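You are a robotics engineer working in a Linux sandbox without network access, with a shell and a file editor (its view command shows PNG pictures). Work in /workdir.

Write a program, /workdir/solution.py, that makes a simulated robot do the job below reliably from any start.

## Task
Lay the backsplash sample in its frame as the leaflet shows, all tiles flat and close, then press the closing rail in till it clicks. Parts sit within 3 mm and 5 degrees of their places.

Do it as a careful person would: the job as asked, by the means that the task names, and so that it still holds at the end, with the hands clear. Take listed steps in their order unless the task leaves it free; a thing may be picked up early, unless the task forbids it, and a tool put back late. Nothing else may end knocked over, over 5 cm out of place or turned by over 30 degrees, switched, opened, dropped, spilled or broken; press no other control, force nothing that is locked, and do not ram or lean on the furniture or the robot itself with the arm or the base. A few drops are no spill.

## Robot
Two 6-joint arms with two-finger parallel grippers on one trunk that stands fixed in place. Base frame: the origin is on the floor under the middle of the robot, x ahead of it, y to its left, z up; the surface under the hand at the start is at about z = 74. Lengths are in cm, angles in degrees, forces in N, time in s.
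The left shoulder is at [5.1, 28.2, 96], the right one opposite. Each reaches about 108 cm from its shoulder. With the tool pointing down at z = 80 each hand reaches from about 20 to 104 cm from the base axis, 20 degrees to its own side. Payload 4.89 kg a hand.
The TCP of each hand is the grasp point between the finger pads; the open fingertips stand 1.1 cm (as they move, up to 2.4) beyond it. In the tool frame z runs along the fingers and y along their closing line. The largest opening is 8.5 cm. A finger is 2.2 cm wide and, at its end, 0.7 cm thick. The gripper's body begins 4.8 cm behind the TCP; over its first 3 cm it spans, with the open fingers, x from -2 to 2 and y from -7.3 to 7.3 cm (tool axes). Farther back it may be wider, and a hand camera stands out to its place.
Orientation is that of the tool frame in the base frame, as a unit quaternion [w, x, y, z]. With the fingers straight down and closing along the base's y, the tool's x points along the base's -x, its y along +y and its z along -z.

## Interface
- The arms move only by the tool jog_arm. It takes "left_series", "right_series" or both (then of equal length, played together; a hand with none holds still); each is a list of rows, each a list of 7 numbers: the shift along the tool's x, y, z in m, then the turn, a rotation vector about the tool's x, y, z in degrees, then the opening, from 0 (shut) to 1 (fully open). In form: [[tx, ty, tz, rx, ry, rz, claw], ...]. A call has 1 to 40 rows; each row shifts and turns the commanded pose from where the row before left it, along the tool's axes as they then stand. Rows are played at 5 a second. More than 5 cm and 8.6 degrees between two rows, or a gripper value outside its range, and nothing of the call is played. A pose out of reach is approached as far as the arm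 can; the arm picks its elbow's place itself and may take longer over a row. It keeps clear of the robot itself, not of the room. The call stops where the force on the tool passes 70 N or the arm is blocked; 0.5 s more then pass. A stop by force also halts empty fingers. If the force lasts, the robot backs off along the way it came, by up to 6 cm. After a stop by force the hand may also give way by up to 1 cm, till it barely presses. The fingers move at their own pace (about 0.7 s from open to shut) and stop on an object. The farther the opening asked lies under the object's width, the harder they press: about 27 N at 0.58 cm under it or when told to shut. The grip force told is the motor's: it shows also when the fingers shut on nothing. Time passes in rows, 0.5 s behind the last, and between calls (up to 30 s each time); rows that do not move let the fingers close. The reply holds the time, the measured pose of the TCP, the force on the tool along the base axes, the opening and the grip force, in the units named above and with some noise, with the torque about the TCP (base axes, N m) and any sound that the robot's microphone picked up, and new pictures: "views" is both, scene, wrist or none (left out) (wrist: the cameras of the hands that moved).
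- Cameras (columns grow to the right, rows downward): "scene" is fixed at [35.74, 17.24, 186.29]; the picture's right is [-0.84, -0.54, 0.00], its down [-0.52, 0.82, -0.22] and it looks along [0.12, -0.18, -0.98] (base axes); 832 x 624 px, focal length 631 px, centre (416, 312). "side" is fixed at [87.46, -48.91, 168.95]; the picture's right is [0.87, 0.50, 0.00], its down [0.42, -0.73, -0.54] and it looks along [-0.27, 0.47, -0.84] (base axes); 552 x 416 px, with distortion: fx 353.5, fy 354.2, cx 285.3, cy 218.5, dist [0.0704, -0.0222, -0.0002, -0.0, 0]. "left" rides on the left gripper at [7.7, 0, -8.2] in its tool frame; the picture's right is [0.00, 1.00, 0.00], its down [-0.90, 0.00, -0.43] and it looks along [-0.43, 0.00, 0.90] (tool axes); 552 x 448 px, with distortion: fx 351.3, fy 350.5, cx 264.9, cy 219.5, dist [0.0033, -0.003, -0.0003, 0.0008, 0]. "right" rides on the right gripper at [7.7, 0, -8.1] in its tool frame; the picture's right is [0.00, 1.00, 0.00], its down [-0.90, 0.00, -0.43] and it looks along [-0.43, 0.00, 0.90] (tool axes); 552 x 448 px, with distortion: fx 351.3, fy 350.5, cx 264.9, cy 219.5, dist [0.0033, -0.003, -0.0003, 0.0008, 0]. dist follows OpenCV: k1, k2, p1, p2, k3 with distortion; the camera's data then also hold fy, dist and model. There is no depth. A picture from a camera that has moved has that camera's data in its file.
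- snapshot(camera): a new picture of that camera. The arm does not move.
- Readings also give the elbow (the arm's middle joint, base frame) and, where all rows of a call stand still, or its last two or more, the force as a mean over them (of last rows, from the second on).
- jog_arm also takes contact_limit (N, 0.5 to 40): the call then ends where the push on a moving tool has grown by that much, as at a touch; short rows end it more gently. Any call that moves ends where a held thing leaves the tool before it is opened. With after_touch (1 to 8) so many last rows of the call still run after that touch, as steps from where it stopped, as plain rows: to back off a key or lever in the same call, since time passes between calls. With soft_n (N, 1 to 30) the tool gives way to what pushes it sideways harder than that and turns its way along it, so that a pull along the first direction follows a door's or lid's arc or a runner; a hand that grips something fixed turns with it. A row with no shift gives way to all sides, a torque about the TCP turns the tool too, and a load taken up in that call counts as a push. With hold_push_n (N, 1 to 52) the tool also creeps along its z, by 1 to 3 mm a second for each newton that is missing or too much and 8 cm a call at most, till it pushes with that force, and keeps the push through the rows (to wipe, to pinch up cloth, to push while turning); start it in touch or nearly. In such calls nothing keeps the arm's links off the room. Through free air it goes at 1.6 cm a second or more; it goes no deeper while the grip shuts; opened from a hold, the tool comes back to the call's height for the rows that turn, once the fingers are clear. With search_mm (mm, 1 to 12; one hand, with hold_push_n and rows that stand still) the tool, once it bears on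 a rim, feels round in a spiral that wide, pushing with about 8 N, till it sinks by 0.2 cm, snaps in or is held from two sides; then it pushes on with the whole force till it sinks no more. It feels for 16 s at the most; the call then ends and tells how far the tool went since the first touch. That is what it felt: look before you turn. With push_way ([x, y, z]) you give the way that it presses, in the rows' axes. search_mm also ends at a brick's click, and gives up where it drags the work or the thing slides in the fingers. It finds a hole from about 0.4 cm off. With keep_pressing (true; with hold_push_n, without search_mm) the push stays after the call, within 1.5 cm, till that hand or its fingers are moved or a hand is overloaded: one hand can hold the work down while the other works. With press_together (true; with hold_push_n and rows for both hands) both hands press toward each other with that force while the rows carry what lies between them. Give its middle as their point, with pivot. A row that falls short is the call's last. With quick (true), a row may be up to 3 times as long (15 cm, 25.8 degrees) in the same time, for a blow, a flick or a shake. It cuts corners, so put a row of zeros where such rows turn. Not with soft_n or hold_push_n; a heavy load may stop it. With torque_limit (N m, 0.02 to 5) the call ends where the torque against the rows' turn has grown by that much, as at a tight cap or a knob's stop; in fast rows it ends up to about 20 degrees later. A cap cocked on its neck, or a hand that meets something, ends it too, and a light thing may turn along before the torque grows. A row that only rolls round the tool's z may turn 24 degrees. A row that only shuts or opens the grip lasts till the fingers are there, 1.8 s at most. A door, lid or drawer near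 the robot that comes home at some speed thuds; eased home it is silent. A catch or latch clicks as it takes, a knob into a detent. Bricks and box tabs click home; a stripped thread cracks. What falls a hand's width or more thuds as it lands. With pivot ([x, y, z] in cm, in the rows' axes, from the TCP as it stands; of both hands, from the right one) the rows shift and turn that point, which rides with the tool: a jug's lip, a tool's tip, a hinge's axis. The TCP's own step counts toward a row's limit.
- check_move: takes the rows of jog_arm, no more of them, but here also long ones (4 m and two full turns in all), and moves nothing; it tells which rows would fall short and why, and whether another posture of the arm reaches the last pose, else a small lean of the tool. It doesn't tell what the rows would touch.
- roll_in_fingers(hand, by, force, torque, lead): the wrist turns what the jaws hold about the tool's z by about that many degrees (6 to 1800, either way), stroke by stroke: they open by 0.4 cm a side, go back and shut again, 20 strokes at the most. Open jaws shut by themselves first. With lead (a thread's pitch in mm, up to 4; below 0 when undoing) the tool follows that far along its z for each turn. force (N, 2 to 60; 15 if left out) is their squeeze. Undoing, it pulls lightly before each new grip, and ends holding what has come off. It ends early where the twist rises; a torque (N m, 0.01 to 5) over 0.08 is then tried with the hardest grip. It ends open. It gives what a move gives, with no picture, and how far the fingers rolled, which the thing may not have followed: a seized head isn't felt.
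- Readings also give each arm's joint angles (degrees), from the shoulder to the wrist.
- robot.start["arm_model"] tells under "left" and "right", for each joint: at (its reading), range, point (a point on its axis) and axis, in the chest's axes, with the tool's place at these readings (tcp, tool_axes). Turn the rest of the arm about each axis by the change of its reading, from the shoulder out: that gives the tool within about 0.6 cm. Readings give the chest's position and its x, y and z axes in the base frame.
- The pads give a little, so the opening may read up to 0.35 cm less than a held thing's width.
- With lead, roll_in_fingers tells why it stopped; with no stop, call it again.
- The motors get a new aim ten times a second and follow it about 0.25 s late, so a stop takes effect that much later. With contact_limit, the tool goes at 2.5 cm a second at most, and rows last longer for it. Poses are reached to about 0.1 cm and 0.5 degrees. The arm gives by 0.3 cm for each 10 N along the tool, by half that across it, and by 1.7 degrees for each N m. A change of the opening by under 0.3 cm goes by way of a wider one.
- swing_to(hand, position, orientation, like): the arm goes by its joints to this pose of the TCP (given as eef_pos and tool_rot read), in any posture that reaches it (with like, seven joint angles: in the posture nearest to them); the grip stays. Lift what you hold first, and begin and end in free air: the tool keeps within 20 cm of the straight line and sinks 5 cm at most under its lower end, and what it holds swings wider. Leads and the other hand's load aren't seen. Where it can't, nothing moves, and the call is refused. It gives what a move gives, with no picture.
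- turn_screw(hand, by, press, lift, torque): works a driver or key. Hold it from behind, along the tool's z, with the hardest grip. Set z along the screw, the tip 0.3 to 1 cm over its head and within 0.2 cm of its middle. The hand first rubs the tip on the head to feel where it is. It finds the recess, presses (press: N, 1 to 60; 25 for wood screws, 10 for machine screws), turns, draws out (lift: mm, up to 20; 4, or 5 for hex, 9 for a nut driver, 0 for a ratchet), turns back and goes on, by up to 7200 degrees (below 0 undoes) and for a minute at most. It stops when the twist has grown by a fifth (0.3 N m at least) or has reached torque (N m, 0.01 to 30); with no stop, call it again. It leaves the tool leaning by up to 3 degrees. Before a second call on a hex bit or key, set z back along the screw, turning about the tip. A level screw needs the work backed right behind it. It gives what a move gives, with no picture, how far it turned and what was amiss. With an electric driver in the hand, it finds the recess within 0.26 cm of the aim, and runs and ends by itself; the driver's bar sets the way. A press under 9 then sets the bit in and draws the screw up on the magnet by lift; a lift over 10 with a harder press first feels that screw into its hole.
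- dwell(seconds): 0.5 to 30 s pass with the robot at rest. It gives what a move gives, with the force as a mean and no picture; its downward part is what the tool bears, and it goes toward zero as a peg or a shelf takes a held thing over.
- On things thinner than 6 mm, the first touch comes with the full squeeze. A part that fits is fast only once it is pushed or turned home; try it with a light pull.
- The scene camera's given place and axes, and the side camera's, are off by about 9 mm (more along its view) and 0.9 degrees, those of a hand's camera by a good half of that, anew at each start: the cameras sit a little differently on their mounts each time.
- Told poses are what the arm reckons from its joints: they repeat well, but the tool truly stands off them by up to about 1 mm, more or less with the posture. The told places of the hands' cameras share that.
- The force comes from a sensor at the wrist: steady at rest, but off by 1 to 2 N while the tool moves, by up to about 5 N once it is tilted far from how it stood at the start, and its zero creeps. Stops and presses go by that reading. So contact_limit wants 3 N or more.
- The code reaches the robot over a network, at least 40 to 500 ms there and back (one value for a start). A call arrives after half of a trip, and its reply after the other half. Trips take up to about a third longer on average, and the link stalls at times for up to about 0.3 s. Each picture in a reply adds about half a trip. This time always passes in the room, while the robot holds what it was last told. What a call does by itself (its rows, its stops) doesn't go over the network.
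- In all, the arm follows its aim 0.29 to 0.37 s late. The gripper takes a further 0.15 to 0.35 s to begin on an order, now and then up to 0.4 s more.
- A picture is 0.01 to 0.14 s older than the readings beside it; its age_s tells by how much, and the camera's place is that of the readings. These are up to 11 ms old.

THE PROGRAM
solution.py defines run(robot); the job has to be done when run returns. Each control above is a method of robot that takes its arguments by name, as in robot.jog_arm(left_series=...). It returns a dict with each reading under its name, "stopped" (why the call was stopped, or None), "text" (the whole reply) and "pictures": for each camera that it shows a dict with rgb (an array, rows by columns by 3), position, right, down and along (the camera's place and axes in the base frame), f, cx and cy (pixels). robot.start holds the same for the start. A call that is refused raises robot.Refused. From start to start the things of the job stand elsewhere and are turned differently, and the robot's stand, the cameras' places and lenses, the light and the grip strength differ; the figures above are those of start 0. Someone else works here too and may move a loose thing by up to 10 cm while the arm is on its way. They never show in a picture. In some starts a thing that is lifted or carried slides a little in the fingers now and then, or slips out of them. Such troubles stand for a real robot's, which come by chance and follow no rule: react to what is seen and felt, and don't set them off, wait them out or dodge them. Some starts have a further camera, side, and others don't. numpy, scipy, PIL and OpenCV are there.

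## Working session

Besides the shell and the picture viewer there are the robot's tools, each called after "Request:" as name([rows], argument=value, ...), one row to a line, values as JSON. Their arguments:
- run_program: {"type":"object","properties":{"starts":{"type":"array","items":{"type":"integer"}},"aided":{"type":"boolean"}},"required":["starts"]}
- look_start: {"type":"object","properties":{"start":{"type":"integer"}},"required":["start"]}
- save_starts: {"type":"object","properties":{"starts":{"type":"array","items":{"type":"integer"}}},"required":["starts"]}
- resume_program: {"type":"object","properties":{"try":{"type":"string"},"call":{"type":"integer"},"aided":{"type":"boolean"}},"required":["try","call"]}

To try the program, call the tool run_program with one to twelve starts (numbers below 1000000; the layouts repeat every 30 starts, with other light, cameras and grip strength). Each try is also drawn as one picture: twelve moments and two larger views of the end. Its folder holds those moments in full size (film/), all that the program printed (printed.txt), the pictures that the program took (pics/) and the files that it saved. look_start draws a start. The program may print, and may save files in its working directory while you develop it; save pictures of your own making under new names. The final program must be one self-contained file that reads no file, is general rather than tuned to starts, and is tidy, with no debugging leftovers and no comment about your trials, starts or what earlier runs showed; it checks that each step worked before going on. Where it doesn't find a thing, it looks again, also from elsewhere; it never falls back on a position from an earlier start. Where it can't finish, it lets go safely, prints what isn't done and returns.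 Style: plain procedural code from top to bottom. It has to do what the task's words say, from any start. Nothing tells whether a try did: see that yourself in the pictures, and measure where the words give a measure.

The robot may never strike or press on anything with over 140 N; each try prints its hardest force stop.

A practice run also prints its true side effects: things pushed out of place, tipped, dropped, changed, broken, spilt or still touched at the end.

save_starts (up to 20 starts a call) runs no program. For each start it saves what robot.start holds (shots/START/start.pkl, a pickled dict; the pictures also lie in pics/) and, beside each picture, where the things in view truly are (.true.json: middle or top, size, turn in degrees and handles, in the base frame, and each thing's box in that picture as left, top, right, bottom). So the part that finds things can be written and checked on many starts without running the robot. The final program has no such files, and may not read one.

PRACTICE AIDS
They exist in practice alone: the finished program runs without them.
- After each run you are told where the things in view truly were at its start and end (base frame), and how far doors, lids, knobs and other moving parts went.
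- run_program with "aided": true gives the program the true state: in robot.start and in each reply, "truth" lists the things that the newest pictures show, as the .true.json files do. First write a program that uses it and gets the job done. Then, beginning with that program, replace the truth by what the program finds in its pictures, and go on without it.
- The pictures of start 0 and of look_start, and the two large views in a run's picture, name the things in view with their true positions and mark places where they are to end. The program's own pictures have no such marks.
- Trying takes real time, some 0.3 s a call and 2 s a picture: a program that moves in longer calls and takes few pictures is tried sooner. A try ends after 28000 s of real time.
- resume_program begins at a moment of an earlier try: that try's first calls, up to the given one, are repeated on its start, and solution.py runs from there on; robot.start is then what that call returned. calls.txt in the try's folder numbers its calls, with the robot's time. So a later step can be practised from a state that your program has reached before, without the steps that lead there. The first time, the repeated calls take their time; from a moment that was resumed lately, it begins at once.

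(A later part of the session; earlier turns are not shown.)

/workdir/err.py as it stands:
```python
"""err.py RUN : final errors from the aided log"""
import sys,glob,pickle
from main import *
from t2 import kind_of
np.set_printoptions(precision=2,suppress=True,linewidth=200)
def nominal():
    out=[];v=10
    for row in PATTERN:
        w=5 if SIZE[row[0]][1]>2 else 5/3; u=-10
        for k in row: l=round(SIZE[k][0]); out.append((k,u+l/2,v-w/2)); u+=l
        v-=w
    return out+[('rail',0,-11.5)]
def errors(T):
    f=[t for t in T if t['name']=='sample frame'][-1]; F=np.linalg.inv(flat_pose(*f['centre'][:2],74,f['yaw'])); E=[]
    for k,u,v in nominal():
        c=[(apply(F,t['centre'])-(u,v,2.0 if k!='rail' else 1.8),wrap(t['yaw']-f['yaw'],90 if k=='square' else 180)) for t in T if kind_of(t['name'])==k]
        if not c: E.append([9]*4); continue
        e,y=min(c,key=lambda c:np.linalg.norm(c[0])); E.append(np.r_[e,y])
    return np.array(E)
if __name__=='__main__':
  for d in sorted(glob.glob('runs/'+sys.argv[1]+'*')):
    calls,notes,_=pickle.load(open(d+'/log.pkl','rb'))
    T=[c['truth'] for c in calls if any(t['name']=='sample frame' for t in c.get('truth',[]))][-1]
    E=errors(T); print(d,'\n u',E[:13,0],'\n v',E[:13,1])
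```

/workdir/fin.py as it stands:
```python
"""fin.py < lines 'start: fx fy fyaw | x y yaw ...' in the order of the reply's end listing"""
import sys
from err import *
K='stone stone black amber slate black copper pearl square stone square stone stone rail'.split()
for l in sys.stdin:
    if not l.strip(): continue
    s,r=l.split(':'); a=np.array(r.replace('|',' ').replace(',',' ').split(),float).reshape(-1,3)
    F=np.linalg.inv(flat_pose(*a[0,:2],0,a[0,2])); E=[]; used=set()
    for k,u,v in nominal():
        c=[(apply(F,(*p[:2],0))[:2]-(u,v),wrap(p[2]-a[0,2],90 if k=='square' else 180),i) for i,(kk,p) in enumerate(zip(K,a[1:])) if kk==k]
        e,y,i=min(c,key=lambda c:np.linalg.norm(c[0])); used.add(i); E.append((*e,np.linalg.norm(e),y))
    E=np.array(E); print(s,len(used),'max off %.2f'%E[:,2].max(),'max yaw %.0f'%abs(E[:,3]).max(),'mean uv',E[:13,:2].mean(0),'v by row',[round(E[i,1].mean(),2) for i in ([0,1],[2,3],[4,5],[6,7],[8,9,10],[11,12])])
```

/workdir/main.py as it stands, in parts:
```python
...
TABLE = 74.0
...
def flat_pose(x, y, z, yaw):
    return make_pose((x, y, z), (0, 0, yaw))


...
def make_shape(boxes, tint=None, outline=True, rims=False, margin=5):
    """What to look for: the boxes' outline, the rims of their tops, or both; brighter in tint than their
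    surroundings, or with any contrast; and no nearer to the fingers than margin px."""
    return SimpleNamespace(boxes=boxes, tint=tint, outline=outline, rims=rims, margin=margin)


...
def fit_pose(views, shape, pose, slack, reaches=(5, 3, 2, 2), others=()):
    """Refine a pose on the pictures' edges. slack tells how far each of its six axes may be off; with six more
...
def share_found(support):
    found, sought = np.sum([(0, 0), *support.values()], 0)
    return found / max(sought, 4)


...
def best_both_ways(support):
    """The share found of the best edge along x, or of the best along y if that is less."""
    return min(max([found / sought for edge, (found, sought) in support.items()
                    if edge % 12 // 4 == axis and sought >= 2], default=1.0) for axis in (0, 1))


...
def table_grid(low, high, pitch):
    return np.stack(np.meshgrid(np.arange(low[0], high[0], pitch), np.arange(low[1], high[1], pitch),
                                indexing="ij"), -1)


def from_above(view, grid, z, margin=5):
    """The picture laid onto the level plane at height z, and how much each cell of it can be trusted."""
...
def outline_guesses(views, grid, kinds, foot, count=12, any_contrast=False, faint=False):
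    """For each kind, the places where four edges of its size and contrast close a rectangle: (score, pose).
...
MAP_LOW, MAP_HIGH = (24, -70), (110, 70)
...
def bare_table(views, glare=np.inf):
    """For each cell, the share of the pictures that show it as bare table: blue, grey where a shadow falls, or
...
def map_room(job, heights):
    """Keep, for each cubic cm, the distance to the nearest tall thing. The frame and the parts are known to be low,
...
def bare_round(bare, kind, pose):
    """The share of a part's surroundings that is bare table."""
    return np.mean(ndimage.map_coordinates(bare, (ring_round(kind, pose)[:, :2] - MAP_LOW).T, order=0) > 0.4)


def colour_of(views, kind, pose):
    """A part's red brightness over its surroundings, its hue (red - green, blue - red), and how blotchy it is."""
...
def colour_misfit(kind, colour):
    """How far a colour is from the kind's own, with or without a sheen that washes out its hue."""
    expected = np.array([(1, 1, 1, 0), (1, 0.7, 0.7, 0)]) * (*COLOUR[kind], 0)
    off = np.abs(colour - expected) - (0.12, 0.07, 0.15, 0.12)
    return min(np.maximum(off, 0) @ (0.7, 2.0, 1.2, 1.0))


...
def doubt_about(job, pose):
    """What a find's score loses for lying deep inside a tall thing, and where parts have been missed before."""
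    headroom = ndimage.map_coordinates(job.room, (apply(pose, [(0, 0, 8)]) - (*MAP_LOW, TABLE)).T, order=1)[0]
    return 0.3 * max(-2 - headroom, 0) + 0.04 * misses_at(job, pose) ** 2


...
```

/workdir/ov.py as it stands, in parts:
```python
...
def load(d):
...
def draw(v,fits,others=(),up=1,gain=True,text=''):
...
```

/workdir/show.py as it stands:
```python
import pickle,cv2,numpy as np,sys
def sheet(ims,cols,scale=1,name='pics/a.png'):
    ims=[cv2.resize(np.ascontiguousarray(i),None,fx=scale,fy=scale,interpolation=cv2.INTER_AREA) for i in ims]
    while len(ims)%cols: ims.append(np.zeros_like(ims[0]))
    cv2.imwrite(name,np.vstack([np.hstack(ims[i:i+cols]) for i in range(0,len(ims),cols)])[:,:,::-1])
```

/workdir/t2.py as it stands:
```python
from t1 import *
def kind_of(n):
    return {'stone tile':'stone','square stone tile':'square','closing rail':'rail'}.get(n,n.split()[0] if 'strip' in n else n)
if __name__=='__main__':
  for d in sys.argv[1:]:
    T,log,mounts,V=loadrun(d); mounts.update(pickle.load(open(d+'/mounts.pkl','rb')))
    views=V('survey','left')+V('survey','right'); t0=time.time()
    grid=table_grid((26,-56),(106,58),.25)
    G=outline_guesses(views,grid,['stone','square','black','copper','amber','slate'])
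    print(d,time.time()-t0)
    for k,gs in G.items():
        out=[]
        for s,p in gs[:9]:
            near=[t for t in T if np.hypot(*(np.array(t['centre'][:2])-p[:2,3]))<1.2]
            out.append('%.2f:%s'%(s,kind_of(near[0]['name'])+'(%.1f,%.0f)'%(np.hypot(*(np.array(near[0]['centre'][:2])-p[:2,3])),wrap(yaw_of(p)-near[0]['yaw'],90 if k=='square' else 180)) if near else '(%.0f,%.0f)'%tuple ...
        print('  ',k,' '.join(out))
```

```bash
cd /workdir
sed -i 's/round(E\[i,1\].mean(),2)/float(round(E[i,1].mean(),2))/' fin.py
grep -n "parts" runs/030_start438/notes.txt | cut -c1-420; sed -n '/^#17[0-9] /p;/^#18[0-2] /p' runs/030_start438/notes.txt | cut -c1-200; echo; sed -n '/^#14[0-9] /p;/^#1[56][0-9] /p;/^#2[23][0-9] /p' runs/030_start432/notes.txt | cut -c1-330; echo; sed -n '/^#3[6-9][0-9] /p' runs/030_start428/notes.txt | cut -c1-170; cat ov.py t42.py
```

```text
5:#49 t97 parts 14 [] black(53,-61)0.52 black(43,-37)0.57 rail(68,-30)0.78 square(46,32)0.84 square(57,-26)0.89 stone(79,34)0.93 stone(34,16)0.95 slate(54,-34)0.96 stone(68,38)0.97 amber(40,-20)0.98 copper(52,-19)1.00 stone(68,23)1.01 pearl(41,-4)1.02 stone(57,24)1.02
76:#196 t440 parts 9 [] rail(68,-30)0.80 square(46,32)0.85 square(57,-26)0.85 stone(68,39)0.91 black(46,14)0.91 pearl(41,-4)0.92 stone(79,34)0.92 stone(34,16)0.96 copper(52,-19)1.02
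#173 t387 frame [ 0.04 -0.06 -0.06] 0.77 sup 0.88 13:42/45 15:43/43 18:3/3 19:0/4 27:0/2 30:30/31 31:24/31 39:2/2 42:32/32 43:8/25 49:27/27 51:26/26 54:1/1 55:1/1
#173 t387 check slate [0.05 0.1  0.28]  sup 1.00 0:13/13 3:13/13 6:2/2 7:2/2
#173 t387 checkpoint 5
#173 t387 grip black [ 53.   -61.25  74.  ] 428.14 right [-0.44 12.  ] 3.63 395.97
#173 t387 travel right [ 54.89 -61.15  83.6 ] 22 68.0
#175 t394 refit black [-0.2  -0.13  0.   -0.7 ] 0.5  sup 0.38 1:0/35 3:26/35 6:2/4 7:1/3
#182 t412 frame [-0.  0.  0.] 1.0 sup 0.00 
#182 t412 fallen black [ 53.   -61.25  74.  ]
#182 t412 fit fallen [ 52.8 -61.5  74. ]1.2 0.24 [ 52.8 -61.7  74. ]1.63 0.21 [ 52.5 -60.5  74. ]1.63 0.07

#141 t341 frame [-0.07 -0.05 -0.17] 0.73 sup 0.82 13:31/45 15:43/43 18:4/4 19:4/4 27:1/2 30:24/24 31:7/24 39:1/2 42:12/24 43:24/24 49:28/28 51:27/27 54:2/2 55:2/2
#141 t341 check stone [-0.12 -0.01  0.41]  sup 0.98 0:19/19 3:18/18 6:8/9 7:9/9
#141 t341 checkpoint 2
#141 t341 grip black [ 59.   -26.25  74.  ] -15.22 right [0. 0.] 3.63 0.0
#144 t350 refit black [-0.03 -0.1   0.    1.47] 1.0  sup 0.36 1:32/32 2:0/30 3:1/32 4:0/3 6:4/4 7:0/2
#151 t365 frame [-0.04  0.01  0.19] 0.79 sup 0.84 1:45/68 6:3/3 7:68/93 13:13/15 15:12/12 19:1/1 30:5/5 31:6/6 37:6/6 39:1/1 42:55/59 43:72/74 49:9/9 51:7/7
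#151 t365 fallen black [ 59.   -26.25  74.  ]
#151 t365 fit fallen [ 58.9 -26.4  74. ]1.2 0.69 [ 58.8 -26.4  74. ]1.2 0.69 [ 58.8 -26.4  74. ]1.2 0.69
#151 t365 checkpoint 2
#151 t365 grip black [ 68.  -31.5  74. ] 38.73 right [-0.44 12.  ] 3.63 0.0
#153 t373 refit black [ 0.13 -0.03  0.   -0.09] 1.0  sup 0.54 1:3/33 3:33/33 6:3/3 7:0/3
#156 t379 gripped black 1.63 24.8 [ 0.05  0.04 -0.01  0.29 -0.07 -0.19]
#159 t387 held black 
#159 t387 frame [ 0.12  0.07 -0.07] 0.61 sup 0.79 13:34/34 15:37/37 18:9/9 27:5/6 30:62/62 31:9/62 49:20/20 51:22/22 54:4/4
#162 t394 nudged -0.03 True [0.2, 0.4, -0.6]
#163 t396 landed [-0.03 -1.79  0.03] True [0.9, 0.9, 0.8]
#169 t410 pushed [-0.03  0.01 -0.05  0.11  0.35 -0.08] False [-1.4, 1.6, 1.1]
#220 t522 landed [-0.01 -1.76  0.02] True [0.4, 1.0, 1.4]
#226 t535 pushed [-0.03  0.06 -0.09 -0.23  0.11  0.13] False [0.2, 1.1, 0.9]
#230 t541 frame [0.02 0.03 0.05] 0.93 sup 0.95 13:34/43 15:41/41 18:3/3 19:4/4 27:1/2 30:30/30 31:29/30 39:2/2 42:29/31 43:20/20 49:26/26 51:26/26 54:1/1 55:1/1
#230 t541 check slate [-0.01  0.05  0.15]  sup 0.90 0:13/13 3:10/13 6:2/2 7:2/2
#230 t541 checkpoint 5
#234 t550 dragged black [2.37 1.84 0.  ] [0.7, 1.3, 0.9] None

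#360 t775 frame [ 0.07 -0.01  0.02] 0.89 sup 0.91 1:50/50 6:4/4 7:4/4 13:21/30 15:28/29 19:2/2 25:1/3 30:34/34 31:29/30 37:3/3 39:1/2 42:19/33 43:33/33 49:22/22 51:21/21 
#360 t775 check stone [-0.1   0.01  0.24]  sup 0.87 0:19/19 3:11/18 6:9/9 7:9/9
#360 t775 checkpoint 13
#360 t775 grip rail [ 77.5  -27.75  75.6 ] -4.51 right [0. 0.] 4.8 0.0
#365 t786 refit rail [-0.03 -0.11 -0.07 -0.08] 0.93  sup 0.92 1:94/102 2:43/46 3:49/56 6:4/4 7:8/8
#368 t792 gripped rail 2.8 37.8 [-0.01  0.02  0.03 -0.08 -0.08 -0.08]
#371 t800 held rail 
#371 t800 frame [-0.07  0.   -0.28] 1.0 sup 1.00 42:2/2 43:2/2
#373 t805 rail at [-0.02 -0.02  0.99 -0.16  0.41 -0.16] stopped in row 18 (right hand): the force on the tool changed by as much as was asked; the commanded pose now lies
#374 t816 rail at [ 0.1  -0.17  0.48 -0.25 -0.32  1.13] stopped in row 2 (right hand): it sank and bears again, or is held from two sides; the commanded pose is now the m
#374 t816 rail at [ 0.1  -0.17  0.48 -0.25 -0.32  1.13] stopped in row 2 (right hand): it sank and bears again, or is held from two sides; the commanded pose is now the m
#374 t816 rail at [ 0.1  -0.17  0.48 -0.25 -0.32  1.13] stopped in row 2 (right hand): it sank and bears again, or is held from two sides; the commanded pose is now the m
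#381 t829 pressed 0 0.57 []
#388 t842 frame [-0.02 -0.02 -0.03] 0.57 sup 0.65 1:34/109 6:2/13 7:0/13 13:43/61 15:9/28 18:1/1 19:1/1 25:4/6 27:1/1 30:55/55 31:60/64 37:6/6 39:1/1 42:26/67 43:49/49 49
#388 t842 fallen rail [55.63  1.42 75.38]
#388 t842 fit fallen [55.6  1.4 75.9]2.8 0.84 [55.6  1.4 75.8]2.8 0.83 [55.6  1.4 75.8]2.8 0.83
#388 t842 checkpoint 13
#388 t842 grip rail [55.56  1.39 75.85] -10.54 right [0. 0.] 4.8 0.0
#392 t858 refit rail [-0.03 -0.02 -0.03 -0.  ] 1.0  sup 0.96 1:98/102 2:36/36 3:51/56 6:4/4 7:8/8
#395 t864 gripped rail 2.83 37.7 [ 0.   -0.05  0.04 -0.07  0.06  0.23]
"""ov.py RUN PATTERN [cols] [scale] : overlays of notes whose text matches"""
import sys,re,pickle,glob
from main import *
from show import sheet
np.set_printoptions(precision=2,suppress=True,linewidth=200)
def load(d):
    d=d if d.startswith('runs/') else 'runs/'+d
    calls,notes,T=pickle.load(open(d+'/log.pkl','rb'))
    files=[f for f in sorted(glob.glob(d+'/pics/*.png')) if '/000_' not in f]; idx=[i for i,c in enumerate(calls) if i and c['pictures']]; files=dict(zip(idx[::-1],files[::-1]))
    def view(i,mounts):
        r=dict(calls[i]); h=[c for c in r['pictures'] if c in HANDS][0]
        rgb=cv2.imread(files[i])[:,:,::-1]
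        r['pictures']={h:dict(r['pictures'][h],rgb=rgb)}
        v=make_view(r,h,dict(mounts)); v['rgb']=rgb; v['call']=i
        return v
    return calls,notes,T,view
def draw(v,fits,others=(),up=1,gain=True,text=''):
    im=v['rgb'].astype('f')
    if gain: im=255*(im/255)**0.75
    im=cv2.resize(im.astype(np.uint8),None,fx=up,fy=up,interpolation=cv2.INTER_CUBIC)
    m=cv2.resize(unhidden(v),im.shape[1::-1]); cs,_=cv2.findContours((m<.5).astype(np.uint8),cv2.RETR_LIST,cv2.CHAIN_APPROX_SIMPLE); cv2.drawContours(im,cs,-1,(255,255,0),1)
    for (b,p),c in zip(fits,[(0,255,0),(255,0,255),(0,255,255),(255,0,0)]*5):
        pts,_,_=outline_points(v,b if hasattr(b,'boxes') else make_shape(b),p,others)
        if len(pts):
            for x,y in (project(v,apply(p,pts))+.5)*up-.5: cv2.circle(im,(int(x*16),int(y*16)),16,c,-1,cv2.LINE_AA,4)
    cv2.putText(im,text,(4,16),0,.5,(255,255,255),1)
    return im
if __name__=='__main__':
    ims=[]
    for d in sys.argv[1].split(','):
        calls,notes,T,view=load(d); by={}
        for n in notes:
            if n['call'] is not None and re.search(sys.argv[2],n['text']): by.setdefault(n['call'],[]).append(n)
        for c,ns in by.items():
            ims.append(draw(view(c,ns[0]['mounts']),sum([n.get('fits',[]) for n in ns],[]),sum([list(n.get('others',[])) for n in ns],[]),text=d[-7:]+' '+ns[0]['text'][:40]))
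    sheet(ims[:12],int(sys.argv[3]) if len(sys.argv)>3 else 3,float(sys.argv[4]) if len(sys.argv)>4 else 1)
"""strict take_stock on the first logged survey of each run"""
from ov import *
from t2 import kind_of
import main,time
R=[]; ims=[]
main.note=lambda *a,**k:R.append(k)
for d in sorted(sum([glob.glob('runs/'+a+'*') for a in sys.argv[1:]],[])):
    try:
        calls,notes,T,view=load(d); H=[n for n in notes if 'heights' in n][0]['heights']
        n=[n for n in notes if 'rated' in n][0]; V=[view(i,n['mounts']) for i in n['views']]
        job=SimpleNamespace(frame=n['frame'],laid=[],loose=[],missed=[])
    except Exception as e: continue
    map_room(job,H); take_stock(job,V)
    err=lambda p:min(np.linalg.norm((p.pose[:3,3]-t['centre'])[:2]) for t in T if kind_of(t['name'])==p.kind)
    anyerr=lambda p:min(np.linalg.norm((p.pose[:3,3]-t['centre'])[:2]) for t in T if kind_of(t['name']).replace('pearl','slate')==p.kind.replace('pearl','slate'))
    print(d[5:],missing_kinds(job),'worst %.2f'%max(map(err,job.loose)),'low',*['%s %.2f'%(p.kind,p.score) for p in job.loose[-2:]],'| false',*['%s(%.0f,%.0f)%.2f'%(p.kind,*p.pose[:2,3],p.score) for p in R[-1]['rated'] if anyerr(p)>2],'doubt',max(doubt_about(job,flat_pose(*t['centre'][:2],74,0)) for t in T if kind_of(t['name']) in SIZE).__round__(2),flush=True)
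    map_room(job,H); h=(job.room<0).sum(2)
    im=cv2.resize(cv2.applyColorMap(np.clip(h*8,0,255).astype(np.uint8),cv2.COLORMAP_VIRIDIS)[:,:,::-1],None,fx=3,fy=3,interpolation=cv2.INTER_NEAREST)
    for b,p in obstacles(job): cv2.polylines(im,[((apply(p,corners(b[0])[[0,2,6,4]])[:,:2]-MAP_LOW+.5)[:,::-1]*3).astype(np.int32)],True,(255,255,255))
    ims.append(im[::-1,::-1].copy())
sheet(ims,4,1)
```

```bash
cd /workdir && python3 ov.py 030_start420,030_start428,030_start432,030_start438,030_start442,030_start439 "refit black" 4 0.7 && grep -h "refit black" runs/030_*/notes.txt | cut -c1-150
```

```text
#95 t235 refit black [-0.05 -0.05  0.   -2.31] 1.0  sup 0.72 0:30/30 1:31/31 3:8/31 4:0/3 6:4/4 7:0/2
#158 t382 refit black [ 0.13 -0.08  0.   -2.9 ] 0.97  sup 0.69 0:29/30 1:30/31 3:7/31 4:0/3 6:4/4 7:0/2
#172 t416 refit black [-0.16 -0.23  0.    0.16] 1.0  sup 0.70 0:29/29 1:31/31 3:4/31 4:0/2 6:2/2 7:1/1 10:1/1
#200 t492 refit black [ 0.22  0.04  0.   -0.51] 1.0  sup 0.74 0:28/30 1:31/31 3:10/31 4:0/3 6:4/4 7:2/2
#213 t525 refit black [ 0.01 -0.    0.   -0.09] 1.0  sup 0.67 1:32/32 3:13/32 4:0/3 6:4/4 7:0/2
#96 t220 refit black [-0.05  0.03  0.    1.51] 1.0  sup 0.82 1:22/32 3:32/32 4:3/4 6:4/4 7:0/2
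#162 t348 refit black [ 0.16 -0.01  0.   -0.53] 0.56  sup 0.56 1:18/32 3:18/32 4:1/3 6:4/4 7:0/2
#185 t413 refit black [ 0.19 -0.08  0.    0.16] 1.0  sup 0.53 1:2/32 3:32/32 4:0/3 6:4/4 7:1/2
#144 t350 refit black [-0.03 -0.1   0.    1.47] 1.0  sup 0.36 1:32/32 2:0/30 3:1/32 4:0/3 6:4/4 7:0/2
#153 t373 refit black [ 0.13 -0.03  0.   -0.09] 1.0  sup 0.54 1:3/33 3:33/33 6:3/3 7:0/3
#244 t581 refit black [ 0.02 -0.01  0.   -0.04] 1.0  sup 0.54 1:32/32 3:2/31 4:0/3 6:4/4 7:1/2
#257 t615 refit black [ 0.05 -0.02  0.    0.15] 1.0  sup 0.62 1:32/32 3:8/32 4:0/3 6:4/4 7:1/2
#114 t286 refit black [0.05 0.03 0.   1.36] 0.67  sup 0.51 1:0/30 3:30/30 4:2/3 6:2/4 7:1/2
#179 t434 refit black [-0.13  0.45  0.   -5.81] 1.0  sup 0.71 0:29/29 1:31/31 3:7/31 4:0/3 6:4/4 7:0/2
#95 t224 refit black [0.25 0.03 0.   1.42] 1.0  sup 0.54 1:31/31 3:3/31 4:0/3 6:4/4 7:0/2
#159 t353 refit black [0.17 0.32 0.   1.09] 1.0  sup 0.55 1:4/31 3:31/31 4:0/3 6:4/4 7:0/2
#109 t262 refit black [-0.25  0.04  0.   -0.77] 1.0  sup 0.65 1:10/33 3:33/33 4:0/4 6:4/4 7:3/3
#175 t394 refit black [-0.2  -0.13  0.   -0.7 ] 0.5  sup 0.38 1:0/35 3:26/35 6:2/4 7:1/3
#199 t464 refit black [ 0.06 -0.19  0.   -0.61] 0.97  sup 0.54 1:30/31 3:4/31 4:0/3 6:4/4 7:0/2
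#95 t223 refit black [ 0.11  0.09  0.   -0.78] 0.6  sup 0.58 1:16/30 3:18/30 4:0/3 6:4/4 7:2/2
#109 t260 refit black [ 0.06 -0.05  0.    0.81] 0.87  sup 0.78 1:21/30 3:26/30 4:2/2 6:2/2 7:0/1
#129 t308 refit black [-0.06  0.08  0.   -0.17] 1.0  sup 0.52 1:0/30 3:30/30 4:1/2 6:2/2 7:1/1
#143 t344 refit black [-0.1  -0.12  0.   -1.24] 0.87  sup 0.62 1:13/30 3:26/30 4:0/3 6:4/4 7:0/2
#207 t477 refit black [ 0.16  0.44  0.   -3.29] 1.0  sup 0.66 0:29/29 1:30/30 3:2/30 4:0/3 6:4/4 7:0/2
#109 t281 refit black [-0.24 -0.03  0.   -2.68] 0.94  sup 0.70 1:15/31 3:29/31 4:0/3 6:4/4 7:2/2
#174 t425 refit black [0.22 0.03 0.   1.96] 0.57  sup 0.43 1:9/30 3:17/30 4:0/3 6:4/4 7:0/2
#197 t493 refit black [ 0.19 -0.03  0.    4.5 ] 0.43  sup 0.43 1:13/30 2:12/29 3:13/30 4:0/3 6:4/4 7:0/2
#133 t374 refit black [-0.15  0.01  0.   -2.  ] 1.0  sup 0.76 1:14/30 3:30/30 4:3/3 6:3/3 7:2/2
#147 t412 refit black [-0.03 -0.02  0.    0.21] 1.0  sup 0.60 1:8/30 3:30/30 4:0/3 6:3/3 7:0/2
#211 t555 refit black [ 0.09 -0.22  0.    0.81] 0.82  sup 0.52 1:6/22 3:18/22 4:4/4 6:0/4 7:0/2 8:1/1 9:0/1
#95 t229 refit black [ 0.2  -0.12  0.   -1.64] 1.0  sup 0.48 1:0/33 3:33/33 4:0/4 6:4/4 7:0/3
#158 t363 refit black [ 0.08  0.06  0.   -0.64] 1.0  sup 0.91 1:33/33 3:33/33 4:0/4 6:4/4 7:0/3
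```

View /workdir/pics/a.png

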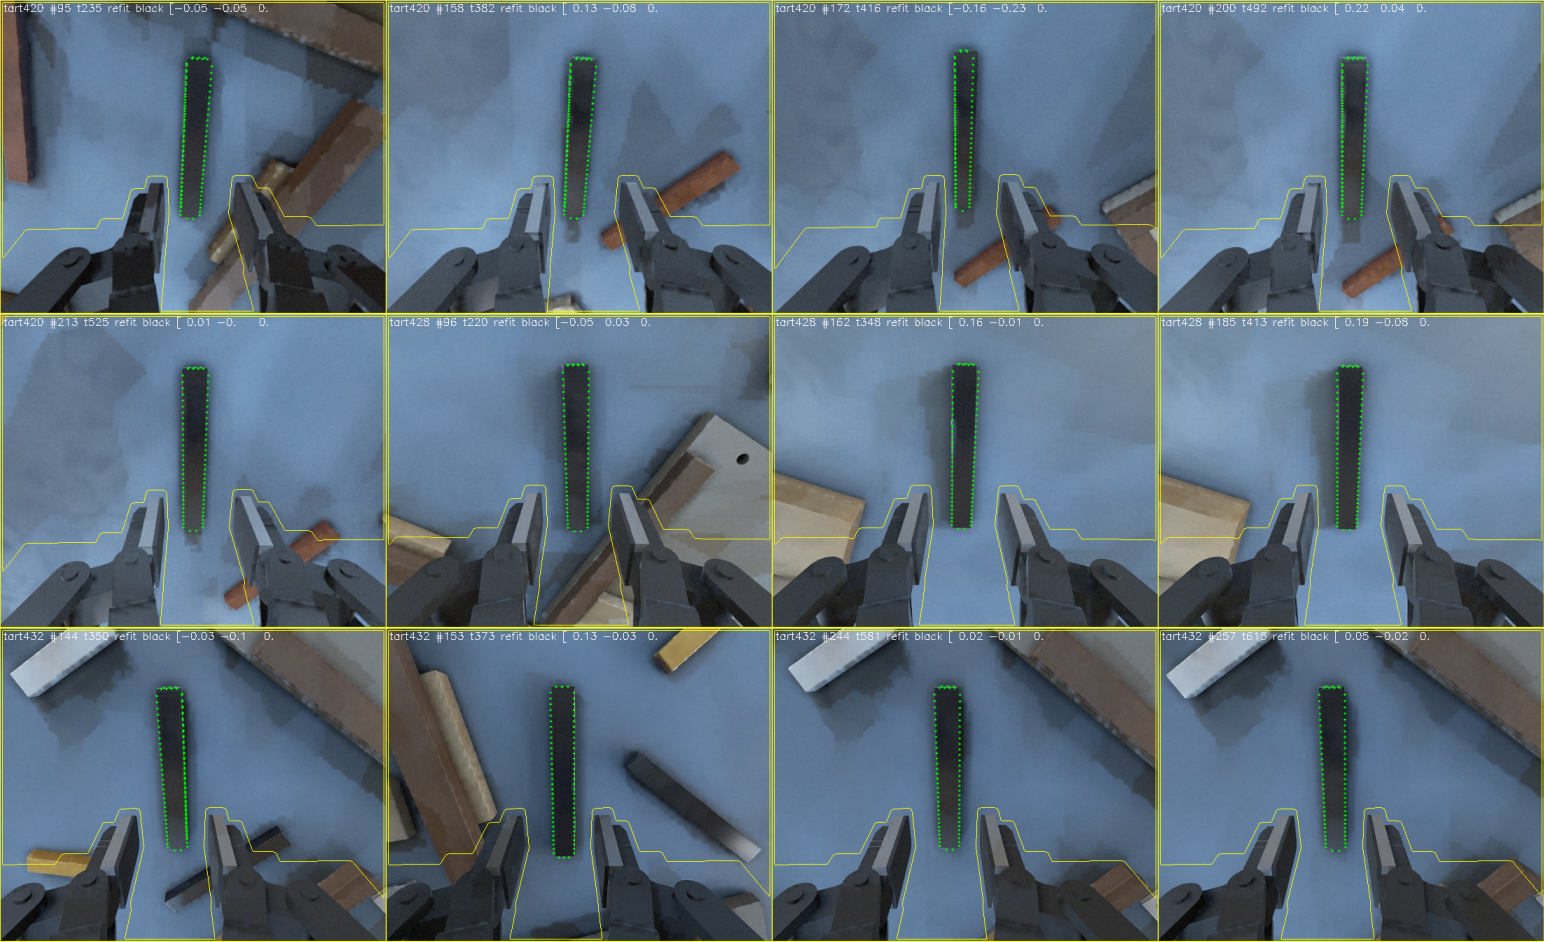

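```bash
cd /workdir && cat > t50.py <<'E'
"""apparent width of black strips: support for several insets"""
from ov import *
import main
main.note=lambda *a,**k:None
R=[]
for d in sorted(glob.glob('runs/027*')+glob.glob('runs/030*')):
    calls,notes,T,view=load(d)
    for n in notes:
        if re.search('refit (black|copper|slate)',n['text']) and n['call'] is not None:
            v=view(n['call'],n['mounts']); sh,p=n['fits'][0]; row=[]
            if abs(sh.boxes[0,1,1]-.815)>.01: continue
            for inset in (-0.06,-0.03,0,0.03,0.05,0.07,0.09,0.12):
                b=sh.boxes.copy(); b[0,0,:2]+=inset; b[0,1,:2]-=inset
                q,s=fit_pose([v],make_shape(b,sh.tint,rims=True),p,(0.5,0.5,0,0,0,3))
                row.append((share_found(s),best_both_ways(s)))
            R.append((n['text'].split()[3],np.array(row),d[-3:]+n['text'][:5]))
for k in ('black','copper','slate'):
    A=np.array([r[1] for r in R if r[0]==k]); print(k,len(A),'\n mean',A[...,0].mean(0),'\n min ',A[...,0].min(0),'\n p10 ',np.percentile(A[...,0],10,axis=0),'\n both',np.sort(A[...,1],0)[:3])
for r in R:
    if r[0]=='black' and r[1][4,0]<.65: print(r[2],r[1].T)
E
python3 t50.py
```

```text
black 52 
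 mean [0.68 0.59 0.61 0.82 0.87 0.85 0.76 0.57] 
 min  [0.38 0.39 0.38 0.35 0.34 0.34 0.36 0.33] 
 p10  [0.55 0.48 0.49 0.59 0.66 0.69 0.57 0.44] 
 both [[0.48 0.44 0.43 0.43 0.37 0.4  0.47 0.47]
 [0.5  0.47 0.5  0.5  0.53 0.5  0.47 0.5 ]
 [0.5  0.5  0.5  0.67 0.69 0.69 0.66 0.55]]
copper 23 
 mean [0.72 0.9  0.93 0.71 0.61 0.56 0.51 0.48] 
 min  [0.48 0.77 0.83 0.53 0.44 0.43 0.37 0.32] 
 p10  [0.57 0.85 0.89 0.56 0.52 0.51 0.47 0.35] 
 both [[0.5  0.5  0.5  0.61 0.45 0.48 0.37 0.33]
 [0.74 0.75 0.75 0.74 0.55 1.   0.87 0.33]
 [0.75 1.   1.   0.97 0.97 1.   0.97 0.41]]
slate 21 
 mean [0.75 0.94 0.98 0.71 0.59 0.56 0.54 0.52] 
 min  [0.49 0.89 0.89 0.5  0.47 0.4  0.38 0.35] 
 p10  [0.56 0.91 0.93 0.59 0.51 0.43 0.47 0.47] 
 both [[0.89 1.   1.   1.   0.47 0.41 0.33 0.38]
 [0.94 1.   1.   1.   0.67 0.47 0.67 0.87]
 [0.94 1.   1.   1.   1.   1.   0.67 1.  ]]
305#94 t [[0.71 0.55 0.49 0.54 0.61 0.59 0.45 0.37]
 [1.   1.   1.   1.   1.   1.   1.   1.  ]]
438#175  [[0.38 0.39 0.38 0.36 0.36 0.36 0.36 0.33]
 [0.71 0.74 0.5  0.67 0.69 0.69 0.69 0.63]]
438#199  [[0.63 0.55 0.54 0.58 0.63 0.64 0.57 0.49]
 [0.91 0.91 0.97 0.97 0.94 0.94 0.94 0.94]]
442#174  [[0.69 0.54 0.48 0.35 0.34 0.34 0.38 0.42]
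 [0.97 0.67 0.53 0.43 0.37 0.4  0.47 0.55]]
442#197  [[0.72 0.51 0.4  0.47 0.46 0.45 0.42 0.45]
 [0.97 0.63 0.43 0.5  0.53 0.5  0.47 0.5 ]]
```

```bash
cd /workdir && cat > t51.py <<'E'
from ov import *
ims=[]
for d,pat in (('030_start442','#(174|197) .*refit'),('030_start438','#175 .*refit|#227 .*frame'),('030_start445','#(186|224|264) .*frame'),('030_start432','#110 .*frame')):
    calls,notes,T,view=load(d); by={}
    for n in notes:
        if n['call'] is not None and re.search(pat,n['text']): by[n['call']]=n
    for c,n in by.items():
        print(d[-3:],n['text'][:230])
        ims.append(draw(view(c,n['mounts']),n['fits'],list(n.get('others',[])),text=d[-3:]+' '+n['text'][:40]))
sheet(ims,4,.85)
E
python3 t51.py; grep -A3 "^#264" runs/030_start445/notes.txt | cut -c1-200
```

```text
442 #174 t425 refit black [0.22 0.03 0.   1.96] 0.57  sup 0.43 1:9/30 3:17/30 4:0/3 6:4/4 7:0/2
442 #197 t493 refit black [ 0.19 -0.03  0.    4.5 ] 0.43  sup 0.43 1:13/30 2:12/29 3:13/30 4:0/3 6:4/4 7:0/2
438 #175 t394 refit black [-0.2  -0.13  0.   -0.7 ] 0.5  sup 0.38 1:0/35 3:26/35 6:2/4 7:1/3
438 #227 t522 frame [-0.01  0.01 -0.12] 0.32 sup 0.76 1:15/16 13:0/20 15:2/2 30:77/77 31:64/77 49:0/13 51:1/5
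445 #186 t419 frame [ 0.03 -0.04  0.07] 0.4 sup 0.69 1:16/16 13:0/15 31:65/77 49:0/9
445 #224 t501 frame [-0.05 -0.05  0.75] 0.4 sup 0.65 1:10/15 7:51/77 13:2/14 15:1/1 37:5/5 42:50/75 43:61/77 49:1/10 51:0/3
445 #264 t589 frame [ 0.15 -0.05  0.1 ] 0.78 sup 0.82 1:21/21 6:54/69 25:0/6 30:60/60 31:42/59
432 #110 t271 frame [-0.01 -0.04 -0.03] 0.4 sup 0.54 7:3/66 13:18/22 15:23/23 19:10/10 39:6/7 42:34/56 43:31/57 49:6/6 51:11/11 55:0/5
#264 t589 held square 
#264 t589 frame [ 0.05 -0.16 -0.84] 0.42 sup 0.48 1:18/22 6:41/68 25:6/6 30:17/60 31:20/58
#264 t589 frame [ 0.15 -0.05  0.1 ] 0.78 sup 0.82 1:21/21 6:54/69 25:0/6 30:60/60 31:42/59
#267 t597 nudged -0.06 True [0.1, -1.9, -0.3]
#268 t599 landed [-0.04 -1.8  -0.01] True [-0.1, -0.7, 0.4]
#273 t611 pushed [-0.03  0.09  0.01 -0.   -0.11  0.33] False [-0.6, -0.5, -0.4]
```

View /workdir/pics/a.png

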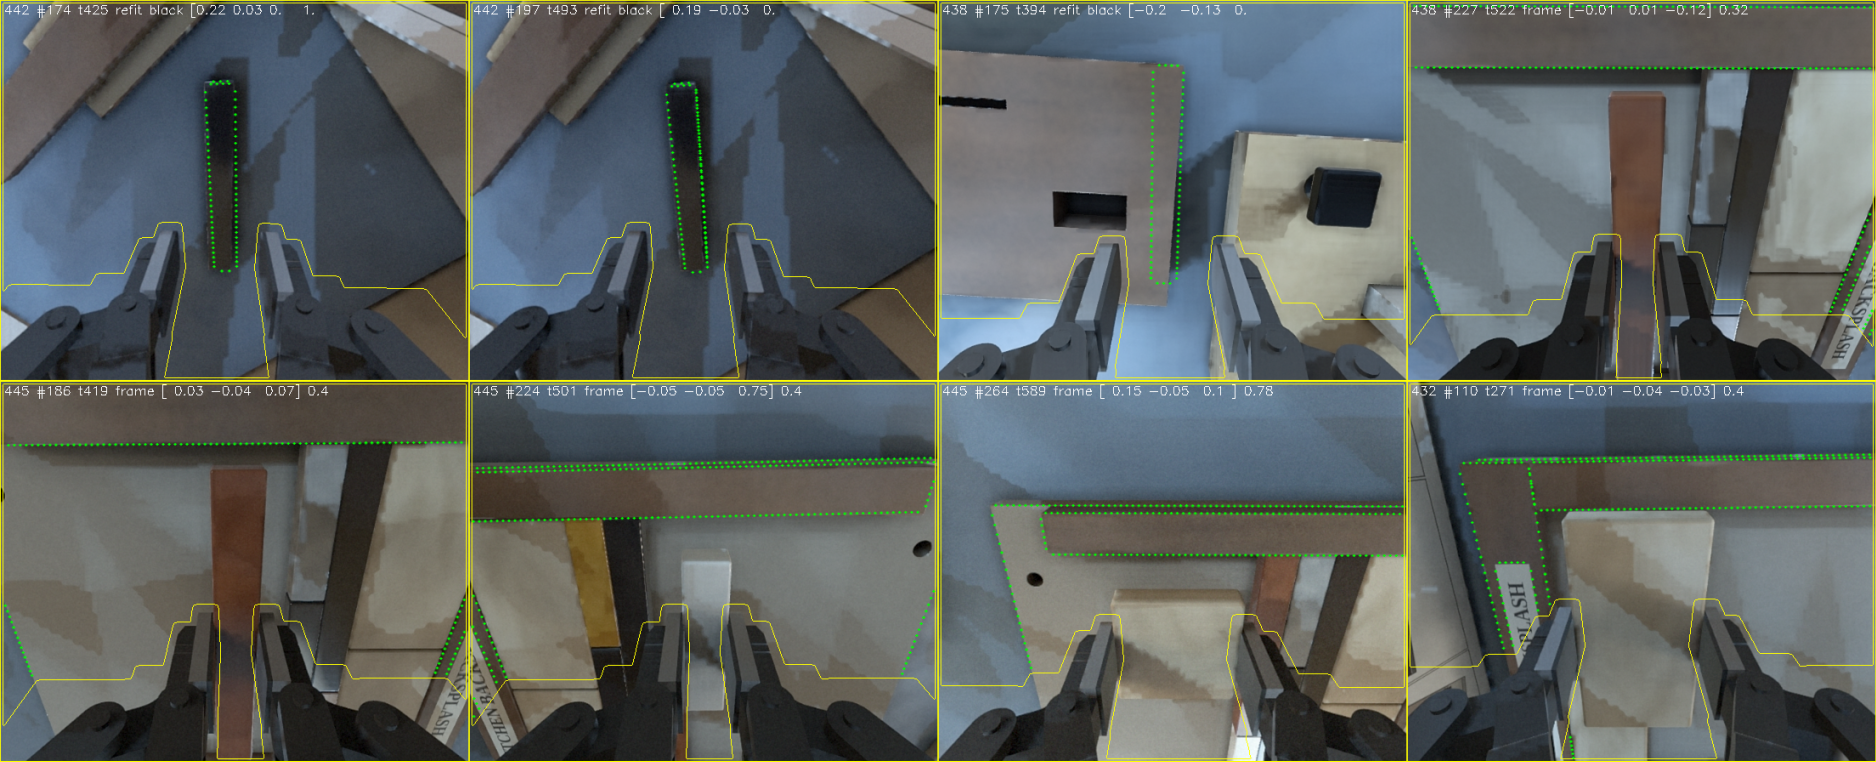

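```bash
cd /workdir && cat > t52.py <<'E'
from ov import *
import main
main.note=lambda *a,**k:None
calls,notes,T,view=load('030_start438'); H=[n for n in notes if 'heights' in n][0]['heights']
n=[n for n in notes if 'rated' in n][0]; V=[view(i,n['mounts']) for i in n['views']]
job=SimpleNamespace(frame=n['frame'],laid=[],loose=[],missed=[]); map_room(job,H)
grid=table_grid(MAP_LOW,MAP_HIGH,.25); bare=bare_table(V)
for s,p in outline_guesses(V,grid,['black'],TABLE)['black']:
    c=colour_of(V,'black',p); print(p[:2,3],'edge %.2f'%(s/.7),c,'mis %.2f doubt %.2f bare %.2f'%(colour_misfit('black',c),doubt_about(job,p),bare_round(bare,'black',p)))
p=flat_pose(45.8,13.6,74,101)
for v in V: print(v['hand'],colour_of([v],'black',p))
g=table_grid((35,3),(57,25),.1)
ims=[np.uint8(np.clip((np.exp(from_above(v,g,75.2)[0])-12)*(from_above(v,g,75.2)[1]>0)[...,None],0,255))[::-1,::-1].copy() for v in V if from_above(v,g,75.2)[1].mean()>0]
sheet(ims,6,1)
E
python3 t52.py
```

```text
[ 53.   -61.25] edge 0.93 [-1.17 -0.02  0.1   0.27] mis 0.39 doubt 0.00 bare 0.68
[ 52.25 -19.25] edge 0.83 [ 0.2   0.36 -0.57  0.09] mis 1.68 doubt 0.00 bare 1.00
[ 42.75 -36.75] edge 0.76 [-0.65 -0.13  0.27  0.07] mis 0.19 doubt 0.00 bare 1.00
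[46.   13.75] edge 0.64 [-0.34 -0.05  0.13  0.06] mis 0.17 doubt 0.00 bare 1.00
[59. 13.] edge 0.52 [-0.44  0.04 -0.04  0.19] mis 0.17 doubt 0.00 bare 0.59
[61.75 12.75] edge 0.51 [-0.58  0.07  0.02  0.27] mis 0.15 doubt 0.00 bare 0.55
[ 50.5 -37. ] edge 0.49 [-0.42 -0.28  0.52  0.25] mis 1.04 doubt 0.00 bare 1.00
[104.25 -28.75] edge 0.48 [-0.32 -0.02 -0.03  0.23] mis 0.29 doubt 0.00 bare 0.59
[ 61.25 -48.75] edge 0.47 [-0.3   0.02 -0.1   0.26] mis 0.33 doubt 0.00 bare 0.23
[76.5 11. ] edge 0.47 [-0.21 -0.08  0.13  0.29] mis 0.46 doubt 0.00 bare 0.59
[ 68.  -52.5] edge 0.47 [-0.27 -0.13  0.19  0.46] mis 0.67 doubt 0.00 bare 0.41
[ 74.5 -40.5] edge 0.46 [-0.47 -0.21  0.38  0.19] mis 0.65 doubt 0.00 bare 0.95
left [-0.61 -0.    0.07  0.07]
left [9. 9. 9. 9.]
left [9. 9. 9. 9.]
left [-0.27 -0.06  0.15  0.05]
left [-0.26 -0.05  0.14  0.05]
left [-0.17 -0.05  0.15  0.06]
left [-0.35 -0.03  0.09  0.07]
right [-0.38 -0.03  0.08  0.08]
right [9. 9. 9. 9.]
right [9. 9. 9. 9.]
right [9. 9. 9. 9.]
right [9. 9. 9. 9.]
right [9. 9. 9. 9.]
right [9. 9. 9. 9.]
```

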